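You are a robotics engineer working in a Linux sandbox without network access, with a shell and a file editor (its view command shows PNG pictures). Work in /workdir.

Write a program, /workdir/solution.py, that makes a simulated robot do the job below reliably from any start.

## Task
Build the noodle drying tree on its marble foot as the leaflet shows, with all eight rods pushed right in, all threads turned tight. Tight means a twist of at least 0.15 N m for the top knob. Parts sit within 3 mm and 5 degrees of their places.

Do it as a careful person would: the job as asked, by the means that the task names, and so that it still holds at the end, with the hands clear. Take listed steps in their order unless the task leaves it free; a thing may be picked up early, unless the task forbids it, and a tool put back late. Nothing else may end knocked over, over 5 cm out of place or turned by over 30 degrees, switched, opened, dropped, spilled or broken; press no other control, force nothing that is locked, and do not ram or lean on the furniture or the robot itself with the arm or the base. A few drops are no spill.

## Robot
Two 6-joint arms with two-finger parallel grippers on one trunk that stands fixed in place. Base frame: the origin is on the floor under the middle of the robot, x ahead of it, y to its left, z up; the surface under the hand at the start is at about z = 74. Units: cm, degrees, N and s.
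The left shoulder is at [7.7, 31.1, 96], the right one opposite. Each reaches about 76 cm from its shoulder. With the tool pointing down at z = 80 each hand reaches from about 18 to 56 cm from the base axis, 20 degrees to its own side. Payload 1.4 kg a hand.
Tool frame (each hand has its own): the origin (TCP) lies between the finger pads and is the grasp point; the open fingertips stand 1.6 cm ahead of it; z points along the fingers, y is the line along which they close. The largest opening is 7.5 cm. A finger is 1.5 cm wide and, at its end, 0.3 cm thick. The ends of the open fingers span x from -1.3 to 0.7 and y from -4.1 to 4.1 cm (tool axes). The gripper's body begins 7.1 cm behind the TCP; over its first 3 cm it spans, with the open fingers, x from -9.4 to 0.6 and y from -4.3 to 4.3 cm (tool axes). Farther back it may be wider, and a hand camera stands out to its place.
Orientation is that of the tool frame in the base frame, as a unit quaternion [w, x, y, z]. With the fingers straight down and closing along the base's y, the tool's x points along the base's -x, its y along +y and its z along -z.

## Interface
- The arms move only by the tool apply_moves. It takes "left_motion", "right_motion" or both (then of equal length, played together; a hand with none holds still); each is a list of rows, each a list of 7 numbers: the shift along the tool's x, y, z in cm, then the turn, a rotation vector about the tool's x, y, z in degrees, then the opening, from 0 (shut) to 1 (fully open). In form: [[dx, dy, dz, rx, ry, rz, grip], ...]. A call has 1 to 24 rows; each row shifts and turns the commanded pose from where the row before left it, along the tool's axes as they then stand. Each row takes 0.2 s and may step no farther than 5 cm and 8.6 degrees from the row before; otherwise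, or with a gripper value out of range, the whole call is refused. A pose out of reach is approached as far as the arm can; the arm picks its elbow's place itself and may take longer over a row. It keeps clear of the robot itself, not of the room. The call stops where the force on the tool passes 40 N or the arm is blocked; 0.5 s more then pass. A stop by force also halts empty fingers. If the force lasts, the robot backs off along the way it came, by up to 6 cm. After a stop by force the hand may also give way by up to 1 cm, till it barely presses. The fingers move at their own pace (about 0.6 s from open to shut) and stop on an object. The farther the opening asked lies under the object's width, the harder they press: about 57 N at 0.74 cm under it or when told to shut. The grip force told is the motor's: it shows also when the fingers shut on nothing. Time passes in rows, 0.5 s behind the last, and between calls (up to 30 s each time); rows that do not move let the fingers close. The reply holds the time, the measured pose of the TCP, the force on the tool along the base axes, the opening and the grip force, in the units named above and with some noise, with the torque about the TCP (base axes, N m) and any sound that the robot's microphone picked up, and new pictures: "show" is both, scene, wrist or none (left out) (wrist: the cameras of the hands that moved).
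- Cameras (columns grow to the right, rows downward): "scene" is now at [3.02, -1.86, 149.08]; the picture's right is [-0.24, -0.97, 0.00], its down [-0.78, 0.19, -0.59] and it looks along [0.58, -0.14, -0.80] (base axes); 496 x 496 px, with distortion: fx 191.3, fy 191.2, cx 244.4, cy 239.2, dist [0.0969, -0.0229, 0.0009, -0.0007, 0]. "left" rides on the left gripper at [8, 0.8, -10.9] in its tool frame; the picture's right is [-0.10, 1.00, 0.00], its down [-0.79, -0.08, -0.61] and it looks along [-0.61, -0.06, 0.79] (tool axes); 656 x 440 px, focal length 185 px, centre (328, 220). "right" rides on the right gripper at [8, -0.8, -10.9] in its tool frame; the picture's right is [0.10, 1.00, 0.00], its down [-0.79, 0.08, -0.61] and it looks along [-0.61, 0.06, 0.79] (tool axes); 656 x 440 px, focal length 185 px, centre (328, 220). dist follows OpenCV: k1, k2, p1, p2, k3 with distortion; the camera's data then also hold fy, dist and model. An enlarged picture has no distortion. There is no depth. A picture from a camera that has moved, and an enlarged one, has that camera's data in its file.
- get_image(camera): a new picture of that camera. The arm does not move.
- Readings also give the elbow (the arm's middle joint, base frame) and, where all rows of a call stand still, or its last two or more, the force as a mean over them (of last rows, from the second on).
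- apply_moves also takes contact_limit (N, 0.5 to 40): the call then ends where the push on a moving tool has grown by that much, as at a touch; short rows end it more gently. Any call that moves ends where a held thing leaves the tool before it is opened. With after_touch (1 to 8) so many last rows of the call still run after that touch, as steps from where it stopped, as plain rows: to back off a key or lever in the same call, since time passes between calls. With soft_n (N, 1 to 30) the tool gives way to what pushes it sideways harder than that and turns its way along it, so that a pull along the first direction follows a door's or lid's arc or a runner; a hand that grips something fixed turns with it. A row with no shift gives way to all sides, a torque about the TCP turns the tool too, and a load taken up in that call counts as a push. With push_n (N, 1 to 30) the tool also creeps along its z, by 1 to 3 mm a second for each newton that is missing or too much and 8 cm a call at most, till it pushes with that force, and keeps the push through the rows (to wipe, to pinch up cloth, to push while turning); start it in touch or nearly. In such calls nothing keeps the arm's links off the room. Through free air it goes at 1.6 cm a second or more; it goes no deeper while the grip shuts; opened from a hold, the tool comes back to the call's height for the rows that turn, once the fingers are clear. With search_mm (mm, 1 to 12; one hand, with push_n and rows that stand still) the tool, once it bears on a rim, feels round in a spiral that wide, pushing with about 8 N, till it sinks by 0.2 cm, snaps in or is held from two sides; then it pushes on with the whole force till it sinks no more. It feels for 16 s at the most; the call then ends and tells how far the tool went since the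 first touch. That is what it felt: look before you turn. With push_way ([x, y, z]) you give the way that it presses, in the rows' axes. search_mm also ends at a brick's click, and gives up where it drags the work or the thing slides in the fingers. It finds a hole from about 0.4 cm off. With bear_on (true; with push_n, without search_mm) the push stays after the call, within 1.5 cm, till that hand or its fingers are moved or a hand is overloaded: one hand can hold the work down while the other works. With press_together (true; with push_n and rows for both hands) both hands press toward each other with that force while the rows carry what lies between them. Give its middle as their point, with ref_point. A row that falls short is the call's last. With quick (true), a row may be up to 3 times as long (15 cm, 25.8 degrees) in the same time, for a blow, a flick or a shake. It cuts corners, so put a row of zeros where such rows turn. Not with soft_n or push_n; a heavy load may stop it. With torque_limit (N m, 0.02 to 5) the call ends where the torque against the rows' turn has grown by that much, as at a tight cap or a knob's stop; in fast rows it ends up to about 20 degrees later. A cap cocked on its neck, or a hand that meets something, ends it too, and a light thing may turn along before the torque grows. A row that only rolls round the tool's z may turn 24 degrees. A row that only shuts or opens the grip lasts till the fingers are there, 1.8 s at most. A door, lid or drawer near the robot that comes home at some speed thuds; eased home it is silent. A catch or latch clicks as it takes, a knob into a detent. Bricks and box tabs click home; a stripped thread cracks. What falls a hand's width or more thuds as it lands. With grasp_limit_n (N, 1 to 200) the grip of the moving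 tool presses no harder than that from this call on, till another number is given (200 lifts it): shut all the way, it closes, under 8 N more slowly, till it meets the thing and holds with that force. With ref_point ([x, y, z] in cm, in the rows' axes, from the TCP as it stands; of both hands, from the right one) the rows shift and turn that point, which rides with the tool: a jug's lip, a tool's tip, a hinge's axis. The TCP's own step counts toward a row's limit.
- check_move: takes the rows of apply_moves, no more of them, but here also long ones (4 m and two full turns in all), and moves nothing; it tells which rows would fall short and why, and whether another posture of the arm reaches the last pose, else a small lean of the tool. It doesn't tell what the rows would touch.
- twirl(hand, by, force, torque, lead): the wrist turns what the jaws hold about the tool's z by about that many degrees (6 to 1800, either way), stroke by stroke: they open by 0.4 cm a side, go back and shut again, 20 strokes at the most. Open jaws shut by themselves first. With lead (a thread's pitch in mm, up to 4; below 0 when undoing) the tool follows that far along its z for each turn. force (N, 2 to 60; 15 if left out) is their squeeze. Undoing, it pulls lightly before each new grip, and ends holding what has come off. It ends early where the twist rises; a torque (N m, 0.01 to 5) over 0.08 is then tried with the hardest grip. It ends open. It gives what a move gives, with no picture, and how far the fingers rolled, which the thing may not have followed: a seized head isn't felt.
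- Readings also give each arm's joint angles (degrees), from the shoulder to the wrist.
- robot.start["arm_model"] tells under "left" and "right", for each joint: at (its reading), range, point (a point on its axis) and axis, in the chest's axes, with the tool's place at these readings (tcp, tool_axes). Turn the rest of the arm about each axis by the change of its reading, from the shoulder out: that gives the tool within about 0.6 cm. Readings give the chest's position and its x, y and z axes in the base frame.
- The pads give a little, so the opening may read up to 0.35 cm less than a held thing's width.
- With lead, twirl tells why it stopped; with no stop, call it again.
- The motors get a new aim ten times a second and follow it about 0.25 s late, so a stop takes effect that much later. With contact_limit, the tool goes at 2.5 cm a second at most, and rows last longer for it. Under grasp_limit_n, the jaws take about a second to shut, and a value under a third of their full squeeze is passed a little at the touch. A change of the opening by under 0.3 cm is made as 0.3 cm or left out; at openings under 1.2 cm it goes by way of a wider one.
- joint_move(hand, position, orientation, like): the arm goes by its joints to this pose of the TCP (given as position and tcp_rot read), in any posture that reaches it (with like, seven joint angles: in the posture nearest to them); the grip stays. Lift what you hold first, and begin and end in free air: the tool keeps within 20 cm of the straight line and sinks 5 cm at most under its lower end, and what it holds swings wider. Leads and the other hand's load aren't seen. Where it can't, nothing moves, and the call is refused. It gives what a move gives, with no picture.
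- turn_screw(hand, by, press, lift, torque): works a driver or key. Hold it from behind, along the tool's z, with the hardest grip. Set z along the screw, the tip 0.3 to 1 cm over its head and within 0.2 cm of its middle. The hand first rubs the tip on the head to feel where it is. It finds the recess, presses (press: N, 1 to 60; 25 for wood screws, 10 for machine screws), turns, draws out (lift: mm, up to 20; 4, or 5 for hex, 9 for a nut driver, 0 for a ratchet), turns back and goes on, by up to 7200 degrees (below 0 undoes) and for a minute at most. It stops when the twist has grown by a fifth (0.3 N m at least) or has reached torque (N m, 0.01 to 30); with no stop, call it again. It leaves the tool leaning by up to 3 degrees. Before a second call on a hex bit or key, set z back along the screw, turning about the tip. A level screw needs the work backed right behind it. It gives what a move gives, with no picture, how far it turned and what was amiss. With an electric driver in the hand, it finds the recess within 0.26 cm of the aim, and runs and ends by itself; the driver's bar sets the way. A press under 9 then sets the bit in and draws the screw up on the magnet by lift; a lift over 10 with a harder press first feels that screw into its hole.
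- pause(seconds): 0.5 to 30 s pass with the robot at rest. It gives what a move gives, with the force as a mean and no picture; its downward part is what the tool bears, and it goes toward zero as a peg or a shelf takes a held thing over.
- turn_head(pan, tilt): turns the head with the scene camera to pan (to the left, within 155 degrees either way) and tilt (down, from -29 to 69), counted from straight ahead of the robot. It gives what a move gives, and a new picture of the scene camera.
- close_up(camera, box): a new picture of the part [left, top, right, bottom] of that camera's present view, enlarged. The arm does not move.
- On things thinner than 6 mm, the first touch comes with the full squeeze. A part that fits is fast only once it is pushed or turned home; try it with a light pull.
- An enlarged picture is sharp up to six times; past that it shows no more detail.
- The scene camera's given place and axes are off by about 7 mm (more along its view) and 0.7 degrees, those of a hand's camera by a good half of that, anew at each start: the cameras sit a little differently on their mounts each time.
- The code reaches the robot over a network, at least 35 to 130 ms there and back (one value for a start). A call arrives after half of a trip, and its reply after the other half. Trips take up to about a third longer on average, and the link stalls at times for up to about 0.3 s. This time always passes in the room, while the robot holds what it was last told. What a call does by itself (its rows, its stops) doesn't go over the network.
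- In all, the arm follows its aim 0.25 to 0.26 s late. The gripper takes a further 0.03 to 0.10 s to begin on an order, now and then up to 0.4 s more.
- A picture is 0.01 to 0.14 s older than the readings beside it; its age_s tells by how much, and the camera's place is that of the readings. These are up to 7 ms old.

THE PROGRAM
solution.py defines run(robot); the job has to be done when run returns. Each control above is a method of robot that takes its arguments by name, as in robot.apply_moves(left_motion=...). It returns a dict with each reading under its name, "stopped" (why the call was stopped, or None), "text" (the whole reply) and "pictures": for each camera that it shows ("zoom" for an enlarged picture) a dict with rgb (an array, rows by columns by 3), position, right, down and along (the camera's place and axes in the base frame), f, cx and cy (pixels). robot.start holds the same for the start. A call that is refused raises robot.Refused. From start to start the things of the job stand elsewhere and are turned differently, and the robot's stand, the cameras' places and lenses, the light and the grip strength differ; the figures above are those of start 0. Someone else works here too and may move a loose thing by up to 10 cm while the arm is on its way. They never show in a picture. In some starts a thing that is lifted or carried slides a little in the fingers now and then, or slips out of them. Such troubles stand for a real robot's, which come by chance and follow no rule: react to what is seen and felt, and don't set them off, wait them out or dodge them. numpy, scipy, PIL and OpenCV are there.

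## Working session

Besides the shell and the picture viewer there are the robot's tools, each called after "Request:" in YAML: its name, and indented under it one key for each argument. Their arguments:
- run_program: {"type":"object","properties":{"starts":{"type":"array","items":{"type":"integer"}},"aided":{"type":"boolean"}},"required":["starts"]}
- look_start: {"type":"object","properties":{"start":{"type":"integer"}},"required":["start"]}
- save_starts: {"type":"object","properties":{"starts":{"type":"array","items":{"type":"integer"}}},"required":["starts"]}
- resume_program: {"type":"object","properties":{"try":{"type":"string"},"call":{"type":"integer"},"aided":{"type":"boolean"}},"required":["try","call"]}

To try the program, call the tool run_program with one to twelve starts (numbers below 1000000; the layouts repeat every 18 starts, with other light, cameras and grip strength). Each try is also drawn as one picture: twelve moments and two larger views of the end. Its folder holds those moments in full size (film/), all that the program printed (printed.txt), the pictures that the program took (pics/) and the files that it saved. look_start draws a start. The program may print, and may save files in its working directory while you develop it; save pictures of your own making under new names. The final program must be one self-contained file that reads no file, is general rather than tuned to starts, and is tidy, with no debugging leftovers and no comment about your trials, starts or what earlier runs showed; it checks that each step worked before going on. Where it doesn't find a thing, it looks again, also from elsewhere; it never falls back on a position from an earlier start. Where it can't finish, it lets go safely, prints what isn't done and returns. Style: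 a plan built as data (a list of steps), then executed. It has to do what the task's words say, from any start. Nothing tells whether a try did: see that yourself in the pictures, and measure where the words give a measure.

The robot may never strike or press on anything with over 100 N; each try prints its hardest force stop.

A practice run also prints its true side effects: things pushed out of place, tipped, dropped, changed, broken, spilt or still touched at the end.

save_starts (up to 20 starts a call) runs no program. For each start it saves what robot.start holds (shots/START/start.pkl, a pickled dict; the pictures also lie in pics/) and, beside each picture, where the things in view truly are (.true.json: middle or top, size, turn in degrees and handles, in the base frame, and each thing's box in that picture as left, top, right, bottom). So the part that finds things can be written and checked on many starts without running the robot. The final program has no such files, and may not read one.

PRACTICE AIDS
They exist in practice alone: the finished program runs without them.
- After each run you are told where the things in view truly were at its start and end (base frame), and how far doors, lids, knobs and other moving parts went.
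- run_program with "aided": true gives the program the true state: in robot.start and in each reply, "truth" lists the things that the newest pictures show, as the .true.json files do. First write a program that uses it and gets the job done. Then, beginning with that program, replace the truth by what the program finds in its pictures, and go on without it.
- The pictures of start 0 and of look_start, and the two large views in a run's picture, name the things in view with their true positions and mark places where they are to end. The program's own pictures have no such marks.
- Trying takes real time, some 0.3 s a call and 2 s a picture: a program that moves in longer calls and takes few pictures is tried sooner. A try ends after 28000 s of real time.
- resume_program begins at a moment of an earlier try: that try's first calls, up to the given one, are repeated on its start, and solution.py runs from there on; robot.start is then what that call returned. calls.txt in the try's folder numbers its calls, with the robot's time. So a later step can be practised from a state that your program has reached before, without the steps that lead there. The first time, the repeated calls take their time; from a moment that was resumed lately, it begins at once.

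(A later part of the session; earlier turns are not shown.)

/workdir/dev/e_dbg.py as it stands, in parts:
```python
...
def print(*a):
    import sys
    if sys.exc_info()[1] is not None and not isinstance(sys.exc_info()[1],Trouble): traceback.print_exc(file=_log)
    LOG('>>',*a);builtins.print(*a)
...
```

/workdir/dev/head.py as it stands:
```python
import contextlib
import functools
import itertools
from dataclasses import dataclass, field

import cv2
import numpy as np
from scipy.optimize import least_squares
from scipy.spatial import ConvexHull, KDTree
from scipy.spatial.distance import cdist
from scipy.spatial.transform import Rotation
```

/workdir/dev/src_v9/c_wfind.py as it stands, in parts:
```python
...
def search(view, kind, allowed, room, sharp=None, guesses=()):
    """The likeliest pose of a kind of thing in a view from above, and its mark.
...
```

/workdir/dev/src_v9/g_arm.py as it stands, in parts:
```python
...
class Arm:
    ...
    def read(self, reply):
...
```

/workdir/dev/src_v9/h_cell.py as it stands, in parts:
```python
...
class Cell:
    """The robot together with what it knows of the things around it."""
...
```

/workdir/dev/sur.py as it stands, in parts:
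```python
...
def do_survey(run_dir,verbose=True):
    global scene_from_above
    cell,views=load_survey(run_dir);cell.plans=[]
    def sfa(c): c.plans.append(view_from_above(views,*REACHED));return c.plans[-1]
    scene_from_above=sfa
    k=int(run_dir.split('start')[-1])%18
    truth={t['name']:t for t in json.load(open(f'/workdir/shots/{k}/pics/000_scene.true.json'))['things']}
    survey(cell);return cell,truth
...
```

```bash
cd /workdir; cat src/c_view.py; cat src/c_wfind.py
```

```text
# ---------------------------------------------------------------- pictures and edge fitting

DIRECTIONS = 12
# Hue and its leeway in degrees, least and most saturation.
COLOURS = {'red': (0, 13, 0.45, 1), 'brown': (19, 13, 0.3, 1), 'wood': (42, 20, 0.1, 1),
           'blue': (212, 22, 0.3, 1), 'green': (128, 45, 0.08, 1), 'pale': (0, 180, 0, 0.33)}
TABLE_COLOUR = np.array([0.81, 1.0, 0.83])


def direction_of(normals):
    return np.round(np.arctan2(normals[:, 1], normals[:, 0]) / np.pi * DIRECTIONS).astype(int) % DIRECTIONS


class View:
    """A picture, the pose of its camera and the things that may stand in its way."""

    def __init__(self, picture, camera, name=None, gains=1.0):
        self.rgb, self.gains = np.ascontiguousarray(picture['rgb']), gains
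        self.f, self.centre = picture['f'], np.array([picture['cx'], picture['cy']]) - 0.5
        self.camera, self.name, self.screens, self.crossed = camera, name, [], set()
        self.size = np.array(self.rgb.shape[1::-1])
        self.bend, self.slopes, self.maps, self.tints = np.eye(4), {}, {}, {}
        self.blanked = np.zeros(self.rgb.shape[:2], bool)

    def project(self, points):
        local = apply(inv(self.camera), points)
        return local[..., :2] / np.maximum(local[..., 2:], 0.5) * self.f + self.centre

    def ray(self, pixel):
        local = np.concatenate([(pixel - self.centre) / self.f, np.ones_like(pixel[..., :1])], -1)
        return unit(local @ self.camera[:3, :3].T)

    def at_level(self, pixel, z):
        ray, eye = self.ray(np.asarray(pixel, float)), self.camera[:3, 3]
        return eye + ray * (z - eye[2]) / ray[..., 2:]

    def inside(self, pixels, margin=3):
        return np.all((pixels > margin) & (pixels < self.size - 1 - margin), axis=-1)

    def slope(self, blur):
        """The picture's gradients along columns and rows, in lightness and two colour axes."""
        if blur not in self.slopes:
            smooth = cv2.GaussianBlur(self.rgb.astype(np.float32), (0, 0), blur)
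            mix = np.array([[0.33, 0.34, 0.33], [0.9, -0.9, 0], [0.4, 0.4, -0.8]], np.float32)
            tones = np.log(smooth + 35) @ mix.T * (100 * blur)
            self.slopes[blur] = [cv2.Sobel(tones, -1, *order, scale=1 / 8)
                                 for order in ((1, 0), (0, 1))]
        return self.slopes[blur]

    def strength(self, pixels, normals, blur, along=(0,)):
        """How clearly an edge with the given normal runs through each pixel (rows of pixels)."""
        nx, ny = normals[..., 0, None], normals[..., 1, None]
        tangents = normals[..., ::-1] * (-1, 1)
        gx = gy = 0
        for step in along:
            at = (pixels + tangents * step).astype(np.float32)
            columns, rows = (cv2.remap(s, at, None, cv2.INTER_LINEAR) for s in self.slope(blur))
            gx, gy = gx + columns / len(along), gy + rows / len(along)
        across = np.linalg.norm(gx * nx + gy * ny, axis=-1)
        return np.maximum(across - np.linalg.norm(gy * nx - gx * ny, axis=-1), 0)

    def evidence(self, reach):
        """For each direction of normals: how surely a sharp edge runs within reach of each pixel."""
        if reach in self.maps:
            return self.maps[reach]
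        if reach:
            disc = cv2.getStructuringElement(cv2.MORPH_ELLIPSE, (2 * reach + 1,) * 2)
            maps = np.array([cv2.blur(cv2.dilate(m, disc), (reach | 1,) * 2) for m in self.evidence(0)])
        else:
            (gx, gy), maps = self.slope(1.0), []
            for k in range(DIRECTIONS):
                nx, ny = map(float, level(180 * k / DIRECTIONS)[:2])
                ys, xs = np.mgrid[-4:5, -4:5]
                line = np.maximum(1 - np.abs(xs * nx + ys * ny), 0) * (np.hypot(xs, ys) < 4.5)
                across, along = (np.sqrt(cv2.transform(cv2.filter2D(g, -1, line / line.sum()) ** 2, np.ones((1, 3))))
                                 for g in (cv2.addWeighted(gx, nx, gy, ny, 0), cv2.addWeighted(gy, nx, gx, -ny, 0)))
                maps.append(cv2.morphologyEx(np.maximum(across - along, 0), cv2.MORPH_TOPHAT, np.ones((7, 7))))
            maps = np.array(maps) ** 2
            maps /= maps + max(1.3 ** 2, 12 * float(np.percentile(maps[:, ::5, ::5], 80)))
        self.maps[reach] = maps
        return maps

    def blank(self, mask, directions=None):
        """Leave a part of the picture, or its edges of some directions, out of further searches."""
        self.maps = {0: self.evidence(0)}
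        for k in range(DIRECTIONS) if directions is None else directions:
            self.maps[0][k % DIRECTIONS][mask] = 0.3
        self.blanked |= mask & (directions is None)

    def tint(self, colour):
        """Where the picture has a colour."""
        if colour not in self.tints:
            balanced = np.minimum(cv2.blur(self.rgb, (3, 3)) * np.float32(self.gains / 255), 1)
            tones = cv2.cvtColor(balanced, cv2.COLOR_RGB2HSV)
            (hue, saturation, _), (middle, width, least, most) = cv2.split(tones), COLOURS[colour]
            mask = (np.abs(wrap(hue - middle)) <= width) & (saturation >= least) & (saturation <= most)
            self.tints[colour] = mask & ~(self.tint('green') & (saturation > 0.15)) if colour == 'pale' else mask
        return self.tints[colour]

    def hidden(self, points):
        hidden = np.zeros(len(points), bool)
        for screen, place, grow in self.screens:
            hidden |= screen.hides(place, points, self.camera[:3, 3], grow)
        return hidden

    def visible(self, shape, T):
        """The edge points of a shape at T that show in this picture, with their tangents."""
        points, tangents = shape.showing(T, self.camera[:3, 3])
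        keep = self.inside(self.project(apply(T, points)))
        keep[keep] = ~self.hidden(apply(T, points[keep]))
        return points[keep], tangents[keep]

    def trace(self, T, points, tangents):
        """Pixels of edge points and the edges' normals there."""
        pixels = self.project(apply(T, points))
        run = unit(self.project(apply(T, points + 0.01 * tangents)) - pixels)
        return pixels, run[:, ::-1] * (1, -1)

    def rates(self, T, points, normals):
        """Pixels that edge points move along their normals for each unit of a nudge of T."""
        world = apply(T, points)
        local = apply(inv(self.camera), world)
        push = np.column_stack([normals, -(normals * local[:, :2]).sum(1) / local[:, 2]])
        push = (push * self.f / local[:, 2:]) @ self.camera[:3, :3].T
        return np.hstack([push, np.radians(np.cross(world - T[:3, 3], push))])


def nearest_edges(view, pixels, normals, reach):
    """Distance along each normal to the likeliest edge, and a weight for it."""
    span = int(np.ceil(2.5 * reach)) + 1
    steps = np.arange(-span, span + 1.0)
    lines = pixels[:, None] + normals[:, None] * steps[:, None]
    blur = 1.0 if reach < 5 else 1.8
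    power = view.strength(lines, normals[:, None], blur, (-2, 0, 2))
    left, mid, right = power[:, :-2], power[:, 1:-1], power[:, 2:]
    peak = (mid > left) & (mid >= right)
    place = steps[1:-1] + 0.5 * (left - right) / np.minimum(left - 2 * mid + right, -1e-6) * peak
    weight = peak * mid ** 2 / (mid ** 2 + 2.0 ** 2)
    liking = weight * mid ** 0.3 * np.exp(-0.5 * (place / reach) ** 2)
    rows, best = np.arange(len(pixels)), liking.argmax(axis=1)
    return place[rows, best], weight[rows, best]


@dataclass
class Fit:
    pose: np.ndarray
    information: np.ndarray
    support: float
    count: int


def refine(views, shape, T, prior, belief, reaches=(8, 5, 3, 2, 1.2, 1.0)):
    """Fit a shape's pose to the edges in the views, starting at T and drawn toward prior."""
    information, support, count = np.zeros((6, 6)), 0.0, 0
    for reach in reaches:
        rates, gaps, weights = [], [], []
        for view in views:
            points, tangents = view.visible(shape, T)
            if len(points):
                pixels, normals = view.trace(T, points, tangents)
                gap, weight = nearest_edges(view, pixels, normals, reach)
                rates.append(view.rates(T, points, normals))
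                gaps.append(gap)
                weights.append(weight)
        if not rates:
            return Fit(T, np.zeros((6, 6)), 0.0, 0)
        rates, gaps, weights = np.vstack(rates), np.concatenate(gaps), np.concatenate(weights)
        step, drift, count = np.zeros(6), offset(T, prior), len(gaps)
        for _ in range(4):
            trust = weights / (1 + ((gaps - rates @ step) / (0.7 * reach)) ** 2) ** 2
            scaled = rates * (trust * min(0.25, 25 / count) / (0.5 * reach) ** 2)[:, None]
            information = scaled.T @ rates
            step = np.linalg.solve(information + belief, scaled.T @ gaps - belief @ drift)
        T = nudged(T, step)
        support = float(np.mean(weights * np.exp(-0.5 * ((gaps - rates @ step) / 1.2) ** 2)))
    return Fit(T, information, support, count)


def spread(count, most):
    return np.linspace(0, count - 1, min(count, most)).astype(int)


def promising(view, shape, prior, cov, tries):
    """A few poses near a prior at which the picture bears the shape's edges out best."""
    points, tangents = view.visible(shape, prior)
    some = spread(len(points), 120)
    normals = view.trace(prior, points[some], tangents[some])[1]
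    rates, arms = view.rates(prior, points[some], normals), points[some] @ prior[:3, :3].T
    metric, belief, rng = rates.T @ rates / len(some), np.linalg.inv(cov), np.random.default_rng(0)
    width = np.sqrt(np.trace(metric @ cov))
    if width < 1.5:
        return [prior]

    def scores(nudges, reach):
        turns = Rotation.from_rotvec(nudges[:, 3:], degrees=True).as_matrix()
        pixels = view.project(arms @ turns.transpose(0, 2, 1) + (prior[:3, 3] + nudges[:, None, :3]))
        columns, rows = np.clip(np.round(pixels).astype(int), 0, view.size - 1).transpose(2, 0, 1)
        found = view.evidence(reach)[direction_of(normals), rows, columns].mean(axis=1)
        return found - 0.003 * ((nudges @ belief) * nudges).sum(axis=1)

    def best_apart(nudges, reach, count):
        nudges, kept = nudges[np.argsort(-scores(nudges, reach))[:1000]], []
        while len(nudges) and len(kept) < count:
            kept.append(nudges[0])
            nudges = nudges[(((nudges - nudges[0]) @ metric) * (nudges - nudges[0])).sum(axis=1) > reach ** 2]
        return np.array(kept)

    reaches = [reach for reach in (10, 5, 3, 2) if reach < max(width / 1.5, 2.5)]
    nudges = rng.multivariate_normal(np.zeros(6), 1.7 * cov, 4000)
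    for wider, reach in zip(reaches, reaches[1:] + [1]):
        kept = best_apart(nudges, wider, 6 * wider)
        near = rng.multivariate_normal(np.zeros(6), np.linalg.inv(2 * belief + 4 * metric / wider ** 2), 100)
        nudges = (kept[:, None] + np.vstack([near, np.zeros(6)])).reshape(-1, 6)
    return [nudged(prior, d) for d in best_apart(nudges, 1, tries)]


def locate(view, shape, prior, cov, tries=3):
    """The best fit of a shape within about three standard deviations of a prior pose."""
    if len(view.visible(shape, prior)[0]) < 8:
        return Fit(prior, np.zeros((6, 6)), 0.0, 0)
    belief = np.linalg.inv(cov)
    fits = [refine([view], shape, T, prior, belief, (3, 2, 1.2, 1.0)) for T in promising(view, shape, prior, cov, tries)]
    return max(fits, key=lambda f: f.support - 0.003 * offset(f.pose, prior) @ belief @ offset(f.pose, prior))


def unbiased(fit, prior, cov):
    """The fit with the prior's pull taken out, for a filter that holds that prior itself."""
    pull = np.linalg.solve(cov, offset(fit.pose, prior))
    step = np.linalg.solve(fit.information + 0.05 * np.linalg.inv(cov), pull)
    return Fit(nudged(fit.pose, step), fit.information, fit.support, fit.count)
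# ---------------------------------------------------------------- finding things in a picture

SCALE = 12.0    # pixels to the cm in a view from above
# For each kind: its colour, and how it may lie as (tilt, spins about its own axis, span of headings).
SLIGHT_SPINS = tuple(range(0, 90, 6))
HUB_LIES = [(0, (0,), 90), (16, SLIGHT_SPINS, 360), (90, (0, 45), 180)]
LOOKS = {'post board': ('wood', [(0, (0,), 180)]), 'rod board': ('wood', [(0, (0,), 180)]),
         'leaflet': ('pale', [(0, (0,), 120)]), 'foot': ('pale', [(0, (0,), 360)]),
         'stick': ('blue', [(90, (0,), 360)]), 'post': ('wood', [(90, (0,), 360)]),
         'dark hub': ('brown', HUB_LIES), 'red hub': ('red', HUB_LIES),
         'spacer': ('wood', [(0, (0,), 90), (25, SLIGHT_SPINS[::2], 360), (90, (0,), 180), (70, (0,), 360)]),
         'knob': ('brown', [(0, (0,), 1), (25, (0,), 360), (78, (0,), 360), (100, (0,), 360), (180, (0,), 1)]),
         'rod': ('wood', [(90, (0,), 180)])}
STANDING = ('foot', 'post board', 'rod board', 'leaflet')


def view_from_above(views, low, high):
    """Pictures from one viewpoint, joined into one that looks straight down on a part of the table."""
    eye = views[0].camera[:3, 3]
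    size = np.round((np.asarray(high) - low) * SCALE).astype(int)[::-1]
    picture = {'rgb': np.zeros((size[1], size[0], 3), np.uint8), 'f': SCALE * (eye[2] - TABLE),
               'cx': (high[1] - eye[1]) * SCALE, 'cy': (high[0] - eye[0]) * SCALE}
    plan = View(picture, frame(eye, -Z, -Y), views[0].name, views[0].gains)
    plan.bend, plan.blanked[:] = inv(views[0].camera) @ plan.camera, True
    for view in views:
        lenses = [np.array([[v.f, 0, v.centre[0]], [0, v.f, v.centre[1]], [0, 0, 1]]) for v in (view, plan)]
        warp = lenses[1] @ plan.bend[:3, :3].T @ np.linalg.inv(lenses[0])
        seen = cv2.warpPerspective(np.ones(view.rgb.shape[:2], np.uint8), warp, size, flags=cv2.INTER_NEAREST)
        seen = cv2.erode(seen, np.ones((9, 9))) > 0
        smooth = cv2.GaussianBlur(view.rgb, (0, 0), max(0.1, 0.4 * (view.f / plan.f - 1)))
        plan.rgb[seen], plan.blanked[seen] = cv2.warpPerspective(smooth, warp, size, flags=cv2.INTER_CUBIC)[seen], False
    return plan


def filled(view, polygons, grow=0):
    """A mask of the convex hulls of some groups of pixels."""
    mask = np.zeros(view.rgb.shape[:2], np.uint8)
    for pixels in polygons:
        cv2.fillConvexPoly(mask, cv2.convexHull(np.clip(np.round(pixels), -1e4, 1e4).astype(np.int32)), 1)
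    return cv2.dilate(mask, np.ones((2 * grow + 1,) * 2)) > 0


def table_top(view):
    """The mask of the green table with all that lies on it."""
    green = cv2.morphologyEx(view.tint('green').astype(np.uint8), cv2.MORPH_OPEN, np.ones((25, 25)))
    return filled(view, [np.argwhere(green[::4, ::4])[:, ::-1] * 4] if green.any() else [])


def footprint(view, name, T, grow):
    return filled(view, [view.project(apply(T, solid.points)) for solid in shape_of(name).solids], grow)


def cross_out(view, name, T):
    """Blank what a known thing accounts for; where parts may lie on it, only its rims."""
    if not shape_of(name).slabs:
        view.blank(footprint(view, name, T, 2))
    for top, halves in shape_of(name).slabs:
        rim = apply(T @ top, at_height(square(2) * halves, 0))
        rim = view.project(np.stack([rim, at_height(rim[:, :2], TABLE)], axis=1))
        for sides in ((0, 1), (2, 3)), ((1, 2), (3, 0)):
            strips = [np.vstack([rim[a], rim[b]]) for a, b in sides]
            k = direction_of(strips[0][2:3] - strips[0][:1])[0] + DIRECTIONS // 2
            view.blank(filled(view, strips, 3), (k - 1, k, k + 1))


def candidates(view, kind, lie, colour, allowed, count):
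    """Rough poses at which a thing, lying in one way, best matches edges and colour from above."""
    shape, (tilt, spins, span) = SHAPES[kind], lie
    corners = shape.corners() - shape.middle
    radius = min(np.linalg.norm(corners, axis=1).max(), 20)
    reach = 3 if radius < 6 else 4 if radius < 9 else 6
    step, stride = np.degrees(1.4 * reach / SCALE / radius), 2 * reach // 3
    if len(spins) > 2:
        turns = [rot(level(way) * tilt) @ rot(Z * spin) for way in range(0, span, 45) for spin in spins]
    else:
        ways = np.arange(-span / 2, span / 2, step)
        turns = [rot(Z * way) @ rot(Y * tilt) @ rot(Z * spin) for way in ways for spin in spins]
    edges, tints = view.evidence(reach).reshape(-1), colour.astype(np.float32)
    patch = int(SCALE * (radius if 'board' in kind else min(radius, 6)))
    near = cv2.blur(tints, (patch, patch)) > (0.08 if kind in ('stick', 'rod') else 0.3)
    spots = np.argwhere((allowed & near)[::stride, ::stride])[:, ::-1] * stride
    tiles = np.unique(spots // (0.25 * view.f), axis=0, return_inverse=True)[1].ravel()
    flat, found = np.array([1, view.size[0]]), []
    for here, R in itertools.product([spots[tiles == tile] for tile in np.unique(tiles)], turns):
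        height, centre = TABLE + 0.7 * (kind not in STANDING) - (corners @ R[2]).min(), here.mean(axis=0)
        T = pose(view.at_level(centre, height), R) @ pose(-shape.middle)
        fill = np.round(view.project(apply(T, shape.filling)) - centre).astype(int) @ flat
        share = tints.take((here @ flat)[:, None] + fill, mode='clip').mean(axis=1)
        here, share = here[share > 0.45], share[share > 0.45]
        points, tangents = shape.showing(T, view.camera[:3, 3]) if len(here) else ([], [])
        if len(points):
            some = spread(len(points), 70)
            pixels, normals = view.trace(T, points[some], tangents[some])
            rim = np.round(pixels - centre).astype(int) @ flat + direction_of(normals) * tints.size
            scores = edges.take((here @ flat)[:, None] + rim, mode='clip').mean(axis=1) * share ** 0.5
            place = view.at_level(here[scores.argmax()], height)
            found.append((scores.max(), pose(place, R) @ pose(-shape.middle)))
    found = [T for _, T in sorted(found, key=lambda f: -f[0])]
    elsewhere = [T for T in found[count:] if norm(apply(T, shape.middle) - apply(found[0], shape.middle)) > radius]
    return found[:count] + elsewhere[:count // 2]


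def lowered(view, kind, T, room):
    """A pose moved along the line of sight till the thing rests on what is under it."""
    sight = unit(apply(T, SHAPES[kind].middle) - view.camera[:3, 3])
    shifts = np.arange(-4.5, 4, 0.05)[:, None] * sight / -sight[2]
    points = apply(T, part_points(kind))
    sunk = room.height(points[spread(len(points), 150)] + shifts[:, None]) < -0.3
    return pose(shifts[max(0, sunk.argmax() - 6)]) @ T


def lying_doubt(kind, T, across, height, tilt, yaw):
    """The doubt about a thing on the table, given for its middle."""
    carry = lever(-T[:3, :3] @ SHAPES[kind].middle)
    return carry @ doubt((across, across, height), (tilt, tilt, yaw)) @ carry.T


def lies_flat(T):
    return np.abs(T[2, :3]).max() > np.cos(np.radians(5))


def tilt_doubt(kind, T):
    return 0.4 if kind in STANDING else 1.5 if lies_flat(T) else 6.0


def mark_for(view, shape, T, colour):
    """How well edges and colour bear a pose out, from 0 to 1, and how much of the thing shows."""
    points, tangents = view.visible(shape, T)
    inner = apply(T, shape.filling)
    inner = view.project(inner[~view.hidden(inner)])
    columns, rows = np.round(inner[view.inside(inner)]).astype(int).T
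    if len(points) < 12 or len(rows) < 0.4 * len(shape.filling):
        return 0.0, 0
    pixels, normals = view.trace(T, points, tangents)
    edges = view.evidence(0)[(direction_of(normals), *np.round(pixels).astype(int).T[::-1])]
    length = np.hypot(*(view.project(apply(T, points + shape.spacing * tangents)) - pixels).T)
    return float(np.average(edges, weights=length) * colour[rows, columns].mean() ** 0.5), length.sum()


def sighting(view, kind, T):
    """Fit a thing near a rough pose; gives a rank among its like, the mark and the pose."""
    belief = np.linalg.inv(lying_doubt(kind, T, 0.4, 0.6, tilt_doubt(kind, T), 4))
    fineness = view.f / norm(T[:3, 3] - view.camera[:3, 3]) / SCALE * (2 if kind in STANDING else 1)
    reaches = [reach for reach in (12, 7, 4, 2.5) if reach < 5.5 * fineness] + [1.5, 1]
    T = refine([view], SHAPES[kind], T, T, belief, reaches).pose
    mark, length = mark_for(view, SHAPES[kind], T, view.tint(LOOKS[kind][0]) & ~view.blanked)
    return (mark - 0.35) * length ** 0.5 * (1 if lies_flat(T) else 0.85), mark, T


def search(view, kind, allowed, room, sharp=None, guesses=()):
    """The likeliest pose of a kind of thing in a view from above, and its mark.

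    The poses are judged in the sharp view, if there is one, along with any guesses.
    """
    tint, lies = LOOKS[kind]
    colour, found = view.tint(tint) & ~view.blanked, [(-np.inf, 0.0, None)]
    for T in guesses:
        found.append(sighting(sharp, kind, locate(sharp, SHAPES[kind], T, lying_doubt(kind, T, 0.5, 0.2, 1, 3)).pose))
    for lie in lies:
        for T in candidates(view, kind, lie, colour, allowed, 8 if len(lies) == 1 else 4):
            found.append(sighting(sharp or view, kind, T if kind in STANDING else lowered(view, kind, T, room)))
    return max(found, key=lambda f: f[0])[1:]
```

```bash
cd /workdir; cat > dev/mem.py <<'EOF'
import resource
exec(open('/workdir/dev/sur.py').read().split("if __name__")[0])
import time
def rss(): return resource.getrusage(0).ru_maxrss//1024
print('before',rss())
Cell.note_search=lambda s,p,sh,n,m,T:print(n,round(m,3),None if T is None else T[:3,3],rss(),round(time.process_time(),1))
cell,truth=do_survey(sys.argv[1]);print(rss(),cell.plans[0].size)
EOF
OMP_NUM_THREADS=1 python3 dev/mem.py runs/040_start45
```

```text
before 95
foot 0.98 [48.25 -8.67 76.99] 358 3.4
post board 0.795 [ 44.77 -39.    75.09] 510 6.0
rod board 0.943 [43.96 19.43 74.61] 510 8.3
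leaflet 0.846 [ 67.51 -45.43  74.25] 515 9.2
stick 0.719 [ 49.38 -30.46  75.91] 573 11.0
red hub 0.899 [ 42.73 -41.42  75.43] 573 12.6
dark hub 0.873 [ 39.09 -26.55  74.75] 573 15.1
knob 0.863 [ 46.57 -51.69  76.07] 573 17.2
post 0.725 [ 54.68 -25.95  76.05] 573 20.1
spacer 0.956 [ 26.96 -55.2   75.38] 573 26.0
573 [1608  792]
```

```bash
cd /workdir; awk '/TAKE c552/,/TAKE c586/' runs/040_start37/dbg.txt | cut -c1-190; echo; awk '/TAKE c548/,/Stopped/' runs/040_start44/dbg.txt | cut -c1-190
```

```text
TAKE c552 cpu154 rod 3 left cost 1.41 [-1.21  0.    7.18] skew 0 lean 105
  fit225 c555 left  rod 3 sup 0.80 n 180 d [-0.14 -0.09 -0.04 -0.98 -0.09 -0.81]
  fit226 c557 left  rod 3 sup 0.80 n 181 d [ 0.01 -0.16 -0.01  0.4  -0.17 -0.13]
c560 t931 cpu155 taken left p [44.32 13.39 82.44] F [ 0.  -1.   0.5] gap 0.86 [ 0.01  0.    0.01 -0.24 -0.01  0.07]
  fit227 c563 left  red hub sup 0.96 n 43 d [-0.11 -0.01 -0.22 -0.01  0.05  0.02]
  fit228 c563 left  rod 3 sup 0.90 n 121 d [ 0.15 -0.24 -0.07 -0.03 -0.23 -0.45]
  fit229 c566 right red hub sup 0.95 n 119 d [-0.01 -0.05 -0.   -0.06  0.38 -0.01]
  fit230 c566 right rod 3 sup 0.93 n 121 d [-0.13  0.22 -0.02 -0.    0.28 -0.15]
  fit231 c571 left  red hub sup 0.82 n 76 d [ 0.    0.    0.14 -0.04  0.32 -0.44]
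  fit232 c571 left  rod 3 sup 0.89 n 45 d [ 0.02 -0.03 -0.   -0.01  0.03  0.08]
  fit233 c572 right red hub sup 0.95 n 195 d [-0.01 -0.03  0.   -0.19  0.05  0.09]
  fit234 c572 right rod 3 sup 0.94 n 60 d [ 0.    0.02 -0.02  0.01 -0.   -0.04]
c572 t950 cpu158 lined left p [55.49 -7.4  97.27] F [ 1.1  0.1 -0.4] gap 0.86 [-0.02  0.24  2.3   0.05  0.04  0.04] doubt [0.03 0.03 0.02 0.35 0.19 0.25]
c577 t956 cpu158  push 0.5 n9 left p [53.79 -7.77 97.42] F [ 3.6 -0.2 -0.5] gap 0.86 [-0.04  0.08  0.57 -0.24 -0.25  0.27]
c578 t958 cpu158  push 1.0 n4 left p [53.7  -7.77 97.39] F [ 2.8 -0.9 -0.5] gap 0.86 [-0.    0.12  0.48 -0.2  -0.67  0.22]
c579 t959 cpu158  push 2.5 n4 left p [53.46 -7.9  97.39] F [3.9 0.1 1. ] gap 0.86 [ 0.04  0.12  0.21 -0.09 -0.45  0.23]
c580 t961 cpu158  push 1.0 n4 left p [53.47 -7.84 97.39] F [ 2.5 -0.4  0.1] gap 0.86 [ 0.02  0.13  0.24 -0.19 -0.73  0.32]
c581 t962 cpu158  push 2.5 n4 left p [53.41 -7.82 97.43] F [ 3.2 -0.5  0.1] gap 0.86 [-0.02  0.09  0.19 -0.19 -0.7   0.16]
  ! c583 None ['heard: thud, thud']
  fit235 c585 left  red hub sup 0.88 n 148 d [ 0.02  0.14 -0.   -0.19  0.14 -0.37]
  fit236 c585 left  rod 3 sup 0.59 n 123 d [ 0.03 -0.03  0.05  0.27 -1.26 -0.91]
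  fit237 c586 right red hub sup 0.92 n 150 d [-0.01 -0.07  0.01  0.15 -0.04  0.33]
  fit238 c586 right rod 3 sup 0.25 n 123 d [-0.03 -0.    0.    0.07 -0.16  0.25]
c586 t965 cpu159 CHECK rod 3 left p [52.71 -4.58 98.52] F [ 1.9 -0.8  0.9] gap 2.55 [ 0.01 -0.05 -0.06  1.44  0.4  -0.01] doubt [0.23 0.07 0.04]
== checkpoint rod [2] call 586
TAKE c586 cpu160 rod 1 left cost 0.91 [-1.21  0.    7.82] skew 0 lean 75

TAKE c548 cpu140 rod 5 left cost 3.33 [-0.96  0.    4.2 ] skew 0 lean 130
  fit215 c553 left  rod 5 sup 0.83 n 188 d [ 0.05  0.02 -0.09 -0.92 -0.21 -0.51]
  fit216 c555 left  rod 5 sup 0.83 n 192 d [-0.01  0.    0.05  0.09  0.01 -0.14]
c558 t923 cpu141 taken left p [44.27 28.58 81.83] F [-0.2  0.3  0.3] gap 0.86 [ 0.03 -0.    0.    0.11  0.09 -0.09]
  fit217 c560 left  red hub sup 0.76 n 115 d [-0.14 -0.13 -0.06  0.27  0.49 -0.8 ]
  fit218 c560 left  rod 5 sup 0.68 n 44 d [ 0.12  0.43  0.06 -1.64 -2.78  8.71]
  fit219 c563 right red hub sup 0.88 n 146 d [-0.09  0.01 -0.06  0.13  0.33  0.44]
  fit220 c563 right rod 5 sup 0.26 n 138 d [-0.06 -0.34 -0.1  -0.13 -0.18  0.67]
  fit221 c566 left  red hub sup 0.70 n 122 d [-0.02 -0.01  0.06 -0.24 -0.   -0.02]
  fit222 c566 left  rod 5 sup 0.06 n 32 d [-0.01 -0.03 -0.01  0.01  0.01  0.1 ]
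  fit223 c567 right red hub sup 0.92 n 249 d [ 0.03  0.01  0.03  0.06  0.12 -0.08]
  fit224 c567 right rod 5 sup 0.39 n 46 d [-0.14 -0.37 -0.12 -0.18 -0.34  1.41]
c567 t936 cpu144 lined left p [54.71 -7.72 97.13] F [ 5.1 -1.4  0.3] gap 0.86 [ 0.1   0.06  2.38  0.07 -0.02 -0.05] doubt [0.25 0.24 0.07 0.36 0.37 1.  ]
c569 t941 cpu144  push 0.5 n9 left p [53.09 -6.65 97.44] F [ 5.3 -2.2  0.9] gap 0.86 [ 0.02 -0.15  0.44  0.99 -0.22  0.21]
c570 t942 cpu144  push 1.0 n4 left p [53.03 -6.6  97.51] F [ 6.5 -3.4  0.2] gap 0.86 [ 0.02 -0.19  0.36  1.32 -0.42  0.25]
c571 t944 cpu144  push 2.5 n4 left p [52.89 -6.52 97.5 ] F [ 3.6 -2.3  0.8] gap 0.86 [ 0.02 -0.2   0.2   1.19 -0.33  0.34]
  ! c573 None ['heard: thud']
  fit225 c575 left  red hub sup 0.83 n 176 d [ 0.08  0.01 -0.17 -0.    0.27 -0.28]
  fit226 c575 left  rod 5 sup 0.15 n 60 d [-0.03  0.03 -0.06  1.75  2.66  0.77]
  fit227 c576 right red hub sup 0.92 n 146 d [ 0.01 -0.06  0.02  0.11 -0.1   0.22]
  fit228 c576 right rod 5 sup 0.13 n 126 d [-0.57  0.42  0.05 -1.41 -2.2   2.09]
  fit229 c577 left  red hub sup 0.87 n 155 d [-0.02 -0.01 -0.01 -0.01  0.07 -0.06]
  fit230 c577 left  rod 5 sup 0.12 n 70 d [ 0.02  0.03 -0.08  1.16  1.75  1.26]
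  fit231 c578 right red hub sup 0.91 n 129 d [-0.01 -0.04  0.02  0.03 -0.09  0.05]
  fit232 c578 right rod 5 sup 0.14 n 127 d [-0.84  0.6   0.04 -1.29 -2.01  2.36]
  fit233 c580 left  red hub sup 0.86 n 162 d [-0.   -0.02  0.04  0.01  0.07 -0.01]
  fit234 c580 left  rod 5 sup 0.13 n 80 d [ 0.01  0.03 -0.07  1.05  1.59  0.97]
  fit235 c581 right red hub sup 0.89 n 148 d [-0.1  -0.06  0.07  0.02 -0.14  0.04]
  fit236 c581 right rod 5 sup 0.29 n 129 d [ 0.13 -0.08  0.09 -1.11 -1.78 -0.19]
  fit237 c582 left  red hub sup 0.87 n 154 d [-0.01 -0.02  0.02  0.01  0.05  0.01]
  fit238 c582 left  rod 5 sup 0.12 n 78 d [-0.08  0.08 -0.08  1.11  1.68  0.55]
  fit239 c583 right red hub sup 0.89 n 129 d [-0.08 -0.08  0.   -0.01 -0.13  0.02]
  fit240 c583 right rod 5 sup 0.30 n 130 d [-0.11  0.08  0.09 -1.1  -1.77  0.26]
>> Trouble: the rod 5 did not stay in its place.
 search241 c605 scene rod 5 mark 0.80 [52.3  -6.68 77.72] tilt 90
  fit242 c605 scene rod 5 sup 0.82 n 138 d [ 0.   -0.   -0.01 -0.   -0.    0.  ]
  fit243 c607 right foot sup 0.78 n 312 d [-0.07  0.07  0.03  0.07  0.04  0.22]
  fit244 c607 right rod board sup 0.65 n 57 d [ 0.01  0.    0.02 -0.01  0.09 -0.08]
 search245 c607 right rod 5 mark 0.82 [52.55 -6.61 77.38] tilt 90
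  fit246 c607 right rod 5 sup 0.93 n 89 d [ 0.01  0.   -0.01  0.06  0.03  0.05]
>> Stopped: the rod 5 lies where it cannot be taken.
```

```bash
cd /workdir; grep -v "^  fit.*\(foot\|board\)" runs/040_start49/dbg.txt | grep -v " push \|lined\|checkpoint" | cut -c1-170 | sed -n 1,140p
```

```text
 search1 c24 scene foot mark 0.92 [37.24  0.99 75.9 ] tilt 0
 search3 c24 scene post board mark 0.83 [ 33.1  -29.09  74.59] tilt 0
 search5 c24 scene rod board mark 0.98 [34.47 29.52 74.44] tilt 0
 search7 c24 scene leaflet mark 0.91 [ 56.96 -32.13  76.96] tilt 0
  fit8 c24 scene leaflet sup 0.96 n 131 d [-0.01  0.    0.01 -0.01  0.01 -0.01]
  fit9 c24 scene rod 1 sup 0.67 n 183 d [-0.    0.    0.   -0.01  0.   -0.02]
  fit10 c24 scene rod 2 sup 0.72 n 183 d [-0.01 -0.    0.01 -0.02  0.   -0.01]
  fit11 c24 scene rod 3 sup 0.61 n 183 d [-0.   -0.    0.    0.01 -0.    0.  ]
  fit12 c24 scene rod 4 sup 0.59 n 183 d [-0.01 -0.   -0.    0.07 -0.01 -0.02]
  fit13 c24 scene rod 5 sup 0.71 n 184 d [-0.   -0.    0.01 -0.03  0.    0.01]
  fit14 c24 scene rod 6 sup 0.75 n 184 d [-0.01 -0.    0.02 -0.02  0.   -0.01]
  fit15 c24 scene rod 7 sup 0.75 n 183 d [ 0.    0.   -0.   -0.03  0.01 -0.01]
  fit16 c24 scene rod 8 sup 0.71 n 183 d [ 0.    0.   -0.    0.02 -0.    0.02]
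 search17 c24 scene stick mark 0.79 [ 37.87 -25.58  75.95] tilt 90
  fit18 c24 scene stick sup 0.78 n 399 d [ 0.   -0.   -0.01  0.02 -0.01  0.02]
 search19 c24 scene red hub mark 0.92 [ 19.51 -28.72  76.33] tilt 15
  fit20 c24 scene red hub sup 0.87 n 253 d [ 0.01 -0.   -0.04  0.26  0.08  0.13]
 search21 c24 scene dark hub mark 0.89 [ 25.37 -14.64  76.3 ] tilt 0
  fit22 c24 scene dark hub sup 0.84 n 360 d [ 0.   -0.   -0.01 -0.04 -0.05  0.12]
 search23 c24 scene knob mark 0.73 [ 37.44 -39.66  76.6 ] tilt 109
  fit24 c24 scene knob sup 0.74 n 238 d [ 0.01 -0.02  0.    0.68  0.32  0.07]
 search25 c24 scene post mark 0.76 [ 43.39 -27.92  76.1 ] tilt 90
  fit26 c24 scene post sup 0.78 n 638 d [ 0.02 -0.   -0.03 -0.06 -0.12 -0.03]
 search27 c24 scene spacer mark 0.85 [ 29.53 -24.37  76.8 ] tilt 1
  fit28 c24 scene spacer sup 0.79 n 362 d [-0.    0.    0.01 -0.07 -0.06 -0.  ]
  fit37 c41 right dark hub sup 0.81 n 118 d [0.02 0.06 0.14 0.53 1.14 0.23]
  fit38 c41 right knob sup 0.39 n 240 d [-0.08  0.13  0.21  0.6   0.08  0.13]
  fit39 c41 right post sup 0.81 n 621 d [ 0.02  0.01  0.14  0.41 -1.25 -0.01]
  fit40 c41 right spacer sup 0.66 n 308 d [-0.02  0.03  0.02  0.47  0.15 -0.05]
 search41 c41 right stick mark 0.82 [ 38.24 -25.29  76.09] tilt 91
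  fit42 c41 right stick sup 0.84 n 391 d [ 0.01  0.   -0.01  0.08 -0.18  0.03]
  fit45 c42 right knob sup 0.38 n 240 d [-0.11  0.13  0.22  0.52  0.19  0.16]
  fit46 c42 right spacer sup 0.67 n 308 d [-0.01  0.   -0.    0.18  0.01  0.07]
  fit47 c42 right stick sup 0.82 n 390 d [ 0.02  0.02 -0.06  0.34 -0.7   0.16]
 search48 c42 right post mark 0.86 [ 43.73 -27.72  76.3 ] tilt 90
  fit49 c42 right post sup 0.82 n 622 d [-0.    0.    0.   -0.   -0.06 -0.  ]
  fit52 c44 right red hub sup 0.72 n 122 d [-0.02  0.04  0.14  0.13 -0.14  0.45]
 search53 c44 right dark hub mark 0.87 [ 25.68 -14.44  76.26] tilt 0
  fit54 c44 right dark hub sup 0.69 n 310 d [ 0.03 -0.02  0.05  0.08 -0.14 -0.46]
  fit55 c46 right red hub sup 0.77 n 139 d [-0.05 -0.08 -0.02  0.02  0.35  0.24]
  fit56 c46 right stick sup 0.87 n 242 d [-0.04 -0.04 -0.   -0.61  0.86 -0.13]
 search57 c46 right spacer mark 0.67 [ 29.91 -24.22  76.71] tilt 0
  fit58 c46 right spacer sup 0.73 n 261 d [-0.    0.   -0.    0.01  0.03  0.1 ]
 search60 c48 right red hub mark 0.92 [ 19.9  -28.58  76.3 ] tilt 15
  fit61 c48 right red hub sup 0.82 n 351 d [ 0.   -0.01 -0.   -0.08 -0.1   0.01]
TAKE c48 cpu68 spacer right cost 0.23 [-0.57  0.    2.82] skew 0 lean 35
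  fit62 c50 right spacer sup 0.79 n 261 d [0.01 0.05 0.   0.35 0.2  0.34]
  fit63 c52 right spacer sup 0.80 n 269 d [0.01 0.02 0.03 0.1  0.18 0.04]
c58 t118 cpu69 taken right p [ 29.53 -26.38  82.34] F [-0.2 -0.7 -1.4] gap 2.52 [-0.09 -0.   -0.09  0.    0.12 -0.  ]
SET DOWN spacer [24. -6. 74.] [0. 0. 1.] 0
TAKE c63 cpu71 dark hub right cost 0.19 [0.26 0.   2.67] skew 0 lean -15
  fit64 c65 right dark hub sup 0.79 n 287 d [-0.2  -0.05  0.15 -0.24  0.7   0.32]
  fit65 c67 right dark hub sup 0.78 n 287 d [ 0.01  0.04  0.01 -0.01  0.09  0.09]
c70 t138 cpu71 taken right p [ 26.53 -14.98  82.46] F [-0.9 -0.2 -0.9] gap 5.95 [ 0.03  0.   -0.12 -0.   -0.12 -0.  ]
SET DOWN dark hub [24.  8. 74.] [0. 0. 1.] 0
  fit67 c77 right stick sup 0.56 n 106 d [ 0.07  0.06 -0.05 -0.08  0.2   0.04]
  fit68 c77 right post sup 0.62 n 204 d [ 0.01 -0.02  0.01  0.47  0.84  0.27]
 search69 c77 right knob mark 0.81 [ 37.9  -39.16  75.67] tilt 1
  fit70 c77 right knob sup 0.64 n 208 d [ 0.01  0.01 -0.04 -0.06 -0.18 -0.  ]
TAKE c77 cpu83 knob right cost 2.23 [0.  0.  2.9] skew 0 lean 0
  fit71 c79 right knob sup 0.73 n 266 d [-0.29 -0.29  0.9   0.35  1.35 -9.54]
  fit72 c81 right knob sup 0.66 n 274 d [-0.07 -0.07  0.16 -0.04  0.01  1.71]
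c86 t172 cpu84 taken right p [ 37.63 -39.43  82.56] F [-0.7  0.5 -1.4] gap 3.26 [-0.02 -0.   -0.03  0.    0.03 -0.19]
SET DOWN knob [ 38. -46.  74.] [0. 0. 1.] 0
 search74 c93 right knob mark 0.91 [ 38.05 -46.07  75.39] tilt 1
  fit75 c93 right knob sup 0.80 n 232 d [ 0.01  0.   -0.03 -0.12 -0.04  0.  ]
TAKE c93 cpu90 stick right cost 0.99 [-1.18  0.    8.55] skew 0 lean 65
  fit76 c95 right stick sup 0.81 n 273 d [-0.06  0.09 -0.12  0.13 -0.15  0.14]
  fit77 c97 right stick sup 0.87 n 272 d [ 0.04 -0.01 -0.09  0.09 -0.43  0.04]
c100 t202 cpu90 taken right p [ 38.11 -29.53  82.21] F [-0.8  0.2 -0.6] gap 0.91 [ 0.01 -0.   -0.05  0.   -0.02 -0.01]
  fit79 c102 right stick sup 0.62 n 160 d [ 0.08  0.06 -0.09 -0.27  0.14 -0.02]
  fit81 c105 left  stick sup 0.92 n 128 d [-0.06 -0.2   0.02  0.59 -0.41 -0.81]
  fit83 c110 right stick sup 0.51 n 56 d [-0.01  0.02  0.01  0.02  0.06  0.01]
  fit85 c111 left  stick sup 0.95 n 73 d [ 0.07 -0.01 -0.03  0.38 -0.17  0.03]
  fit87 c121 right stick sup 0.71 n 221 d [ 0.07  0.05  0.1  -1.81  1.01  0.38]
  fit89 c122 left  stick sup 0.82 n 188 d [ 0.01 -0.03 -0.07  1.25 -0.66  0.47]
c122 t230 cpu94 CHECK stick right p [37.17 -8.64 85.35] F [0.9 0.9 0.1] gap 2.62 [ 0.   -0.03  0.01  0.01  0.37  0.65] doubt [0.03 0.03 0.04]
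>> Done: stand the lifting stick in the foot.
TAKE c122 cpu94 post right cost 1.88 [-1.1   0.   14.19] skew 0 lean 58
  fit90 c126 right post sup 0.70 n 371 d [-0.05 -0.07 -0.13 -0.06 -0.05  0.02]
  fit91 c128 right post sup 0.70 n 329 d [ 0.03  0.04 -0.05  0.13  0.26  0.17]
c131 t249 cpu95 taken right p [ 43.63 -30.87  81.57] F [-1.7  0.6 -1.3] gap 2.35 [ 0.05 -0.01 -0.13  0.03 -0.01 -0.03]
  fit93 c133 right post sup 0.81 n 248 d [ 0.2   0.4  -0.16 -1.94  1.05  0.04]
  fit95 c136 left  post sup 0.80 n 202 d [-0.21 -0.52 -0.09  1.24 -0.58  0.02]
  fit97 c141 right post sup 0.94 n 54 d [-0.01 -0.05 -0.   -0.06 -0.16 -0.03]
  fit99 c142 left  post sup 0.95 n 115 d [-0.03 -0.   -0.18  0.07  0.02  0.63]
  fit101 c152 right post sup 0.65 n 330 d [ 0.09 -0.01  0.08 -0.83  0.78  0.74]
  fit103 c153 left  post sup 0.95 n 183 d [ 0.   -0.   -0.02  0.8  -0.4   0.11]
c153 t278 cpu99 CHECK post right p [36.03 -1.6  91.87] F [ 0.3  1.5 -0.2] gap 4.03 [ 0.01 -0.06  0.06  0.36  0.38  0.77] doubt [0.03 0.03 0.04]
>> Done: stand the post in the foot.
 search105 c156 left  dark hub mark 0.95 [23.89  8.03 75.35] tilt 0
  fit106 c156 left  dark hub sup 0.90 n 392 d [ 0.   -0.   -0.01 -0.06 -0.   -0.01]
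TAKE c156 cpu106 dark hub left cost 0.74 [0.  0.  2.7] skew 0 lean 0
  fit107 c158 left  dark hub sup 0.92 n 298 d [ 0.08 -0.14  0.11 -0.01 -0.24 -0.12]
  fit108 c160 left  dark hub sup 0.92 n 318 d [-0.02  0.04  0.09  0.09 -0.14 -0.07]
c163 t300 cpu107 taken left p [23.95  8.07 81.84] F [ 0.7 -0.8 -1.6] gap 5.95 [ 0.04 -0.    0.02  0.   -0.09 -0.  ]
SET DOWN dark hub [54. 16. 74.] [0. 0. 1.] 0
  fit110 c170 left  rod 1 sup 0.84 n 136 d [ 0.05 -0.07 -0.16  0.37  0.    0.05]
 search111 c170 left  dark hub mark 0.95 [53.97 16.13 75.18] tilt 0
  fit112 c170 left  dark hub sup 0.89 n 344 d [ 0.   -0.   -0.    0.    0.   -0.02]
TAKE c170 cpu112 dark hub left cost 1.65 [-0.71  0.    2.41] skew 0 lean 45
  fit113 c172 left  dark hub sup 0.83 n 322 d [ 0.01  0.19 -0.1   0.07  0.38  0.31]
  fit114 c174 left  dark hub sup 0.76 n 309 d [-0.05 -0.16 -0.03 -0.05 -0.02  0.02]
c177 t328 cpu113 taken left p [51.47 15.93 80.86] F [ 1.6 -0.5 -1.6] gap 5.95 [ 0.15  0.   -0.03 -0.01  0.31  0.  ]
  fit115 c179 left  post sup 0.77 n 170 d [ 0.11  0.05 -0.19  0.2  -0.02 -0.48]
  fit116 c179 left  dark hub sup 0.79 n 272 d [ 0.02 -0.02  0.01  0.15  0.06  0.15]
  fit117 c182 right post sup 0.55 n 131 d [-0.05 -0.06 -0.07  0.    0.14  0.36]
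  fit118 c182 right dark hub sup 0.82 n 225 d [ 0.05 -0.1  -0.08  0.26  0.4  -0.38]
  fit119 c184 left  post sup 0.87 n 107 d [ 0.03 -0.1  -0.    0.05  0.01 -0.36]
  fit120 c184 left  dark hub sup 0.85 n 271 d [-0.05  0.03  0.02 -0.04 -0.1   0.1 ]
  fit121 c185 right post sup 0.52 n 125 d [-0.03 -0.01 -0.01 -0.05  0.02  0.06]
  fit122 c185 right dark hub sup 0.80 n 224 d [-0.02  0.   -0.01  0.08 -0.02 -0.12]
  fit123 c197 left  post sup 0.88 n 185 d [ 0.07 -0.05  0.05  0.15  0.22  0.15]
  fit124 c197 left  dark hub sup 0.85 n 279 d [-0.09  0.05 -0.08 -0.16 -0.4   0.19]
  fit125 c198 right post sup 0.60 n 66 d [-0.05  0.06  0.    0.04  0.04 -0.16]
  fit126 c198 right dark hub sup 0.80 n 194 d [ 0.1  -0.01  0.    0.15  0.01 -0.27]
c198 t357 cpu116 CHECK dark hub left p [35.2   2.8  95.31] F [ 0.6  0.1 -1.2] gap 7.49 [ 0.04 -0.01 -0.08  0.13 -0.12  0.1 ] doubt [0.02 0.02 0.02]
>> Done: slide the dark hub onto the post.
 search129 c201 right spacer mark 0.92 [23.9  -5.96 76.11] tilt 0
  fit130 c201 right spacer sup 0.83 n 319 d [-0.    0.    0.02 -0.05  0.   -0.03]
TAKE c201 cpu119 spacer left cost 0.99 [-0.57  0.    2.82] skew 0 lean 35
  fit131 c205 left  spacer sup 0.11 n 225 d [-0.11 -0.09  0.45 -0.23  0.29  0.24]
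  fit132 c206 left  spacer sup 0.10 n 225 d [-1.54 -2.04  0.53  0.22 -1.05 -7.28]
>> Trouble: the spacer is not where it was.
 search133 c228 scene spacer mark 0.95 [19.67  2.72 75.74] tilt 1
  fit134 c228 scene spacer sup 0.89 n 225 d [-0.01 -0.01  0.06  0.   -0.1   0.51]
 search136 c231 left  spacer mark 0.87 [19.71  2.7  76.1 ] tilt 1
  fit137 c231 left  spacer sup 0.82 n 348 d [ 0.   -0.    0.    0.01  0.03 -0.01]
TAKE c231 cpu136 spacer right cost 0.40 [0. 0. 3.] skew 0 lean 0
  fit138 c236 right spacer sup 0.35 n 74 d [ 0.36 -0.11  0.46  0.41  0.   -0.77]
  fit139 c237 right spacer sup 0.31 n 75 d [ 0.59  1.62  0.08  0.16  0.03 -1.39]
>> Trouble: the spacer is not where it was.
 search140 c259 scene spacer mark 0.95 [19.64  2.71 75.85] tilt 1
  fit141 c259 scene spacer sup 0.89 n 224 d [-0.01 -0.    0.07  0.03 -0.09 -0.05]
 search143 c262 left  spacer mark 0.88 [19.69  2.72 76.04] tilt 1
  fit144 c262 left  spacer sup 0.83 n 348 d [ 0.   -0.    0.01  0.06  0.05  0.38]
TAKE c262 cpu154 spacer left cost 0.41 [0. 0. 3.] skew 0 lean 0
  fit145 c264 left  spacer sup 0.74 n 33 d [ 0.2   0.02  0.25  0.62 -0.01 -1.06]
  fit146 c266 left  spacer sup 0.00 n 0 d [0. 0. 0. 0. 0. 0.]
  fit147 c267 left  spacer sup 0.00 n 0 d [0. 0. 0. 0. 0. 0.]
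```

```bash
cd /workdir; cat > dev/pushes.py <<'EOF'
import glob,re,sys,numpy as np
rows=[]
for f in sorted(sum((glob.glob(f'/workdir/runs/{p}_start*/dbg.txt') for p in sys.argv[1:]),[])):
    cur=None;k=0
    for l in open(f):
        if l.startswith('TAKE'):
            cur=dict(f=f.split('/')[-2],c=l.split()[1],p=[],fits=[],rod=' rod ' in l,lean=l.split()[-1],done=False)
            if cur['rod']: rows.append(cur)
        elif cur and not cur['done']:
            if ' push ' in l:
                v=re.findall(r'\[([^]]*)\]',l)[-1].split();cur['p'].append((l.split()[4]+l.split()[5],float(v[2])));cur['fits']=[]
            elif ' lined ' in l: cur['p'].append(('L',float(np.hypot(*map(float,re.findall(r'\[([^]]*)\]',l)[2].split()[:2])))))
            elif l.startswith('  fit'):
                m=re.search(r'(left|right) +(.*) sup ([\d.]+) n (\d+)',l)
                if m and m[2].startswith('rod'): cur['fits'].append((float(m[3]),int(m[4])))
                if m and m[2].endswith('hub'): cur['hub']=m[2][0]
            elif 'CHECK' in l: cur['chk']=float(re.findall(r'\[([^]]*)\]',l)[2].split()[2]);cur['done']=True
for hub in 'dr':
    R=[r for r in rows if r.get('hub')==hub and len(r['p'])>1]
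    first=np.array([r['p'][1][1] for r in R]);last=np.array([r['p'][-1][1] for r in R])
    print(hub,len(R),'first',np.sort(first).round(2),'\nlast',np.sort(last).round(2))
    for r in R:
        if r['p'][-1][1]>-.3 or r.get('chk',9)>.25 or r['p'][1][1]>{'d':.75,'r':.35}[hub] or min(r['fits'],default=(0,))[0]<.55: print('  ',r['f'],r['c'],r['lean'],' '.join(f'{a}:{b:.2f}' for a,b in r['p']),'chk',r.get('chk'),r['fits'][:4])
EOF
python3 dev/pushes.py 030 032 036 040
```

```text
Traceback (most recent call last):
  File "/workdir/dev/pushes.py", line 11, in <module>
    v=re.findall(r'\[([^]]*)\]',l)[-1].split();cur['p'].append((l.split()[4]+l.split()[5],float(v[2])));cur['fits']=[]
      ~~~~~~~~~~~~~~~~~~~~~~~~~~~~^^^^
IndexError: list index out of range
```

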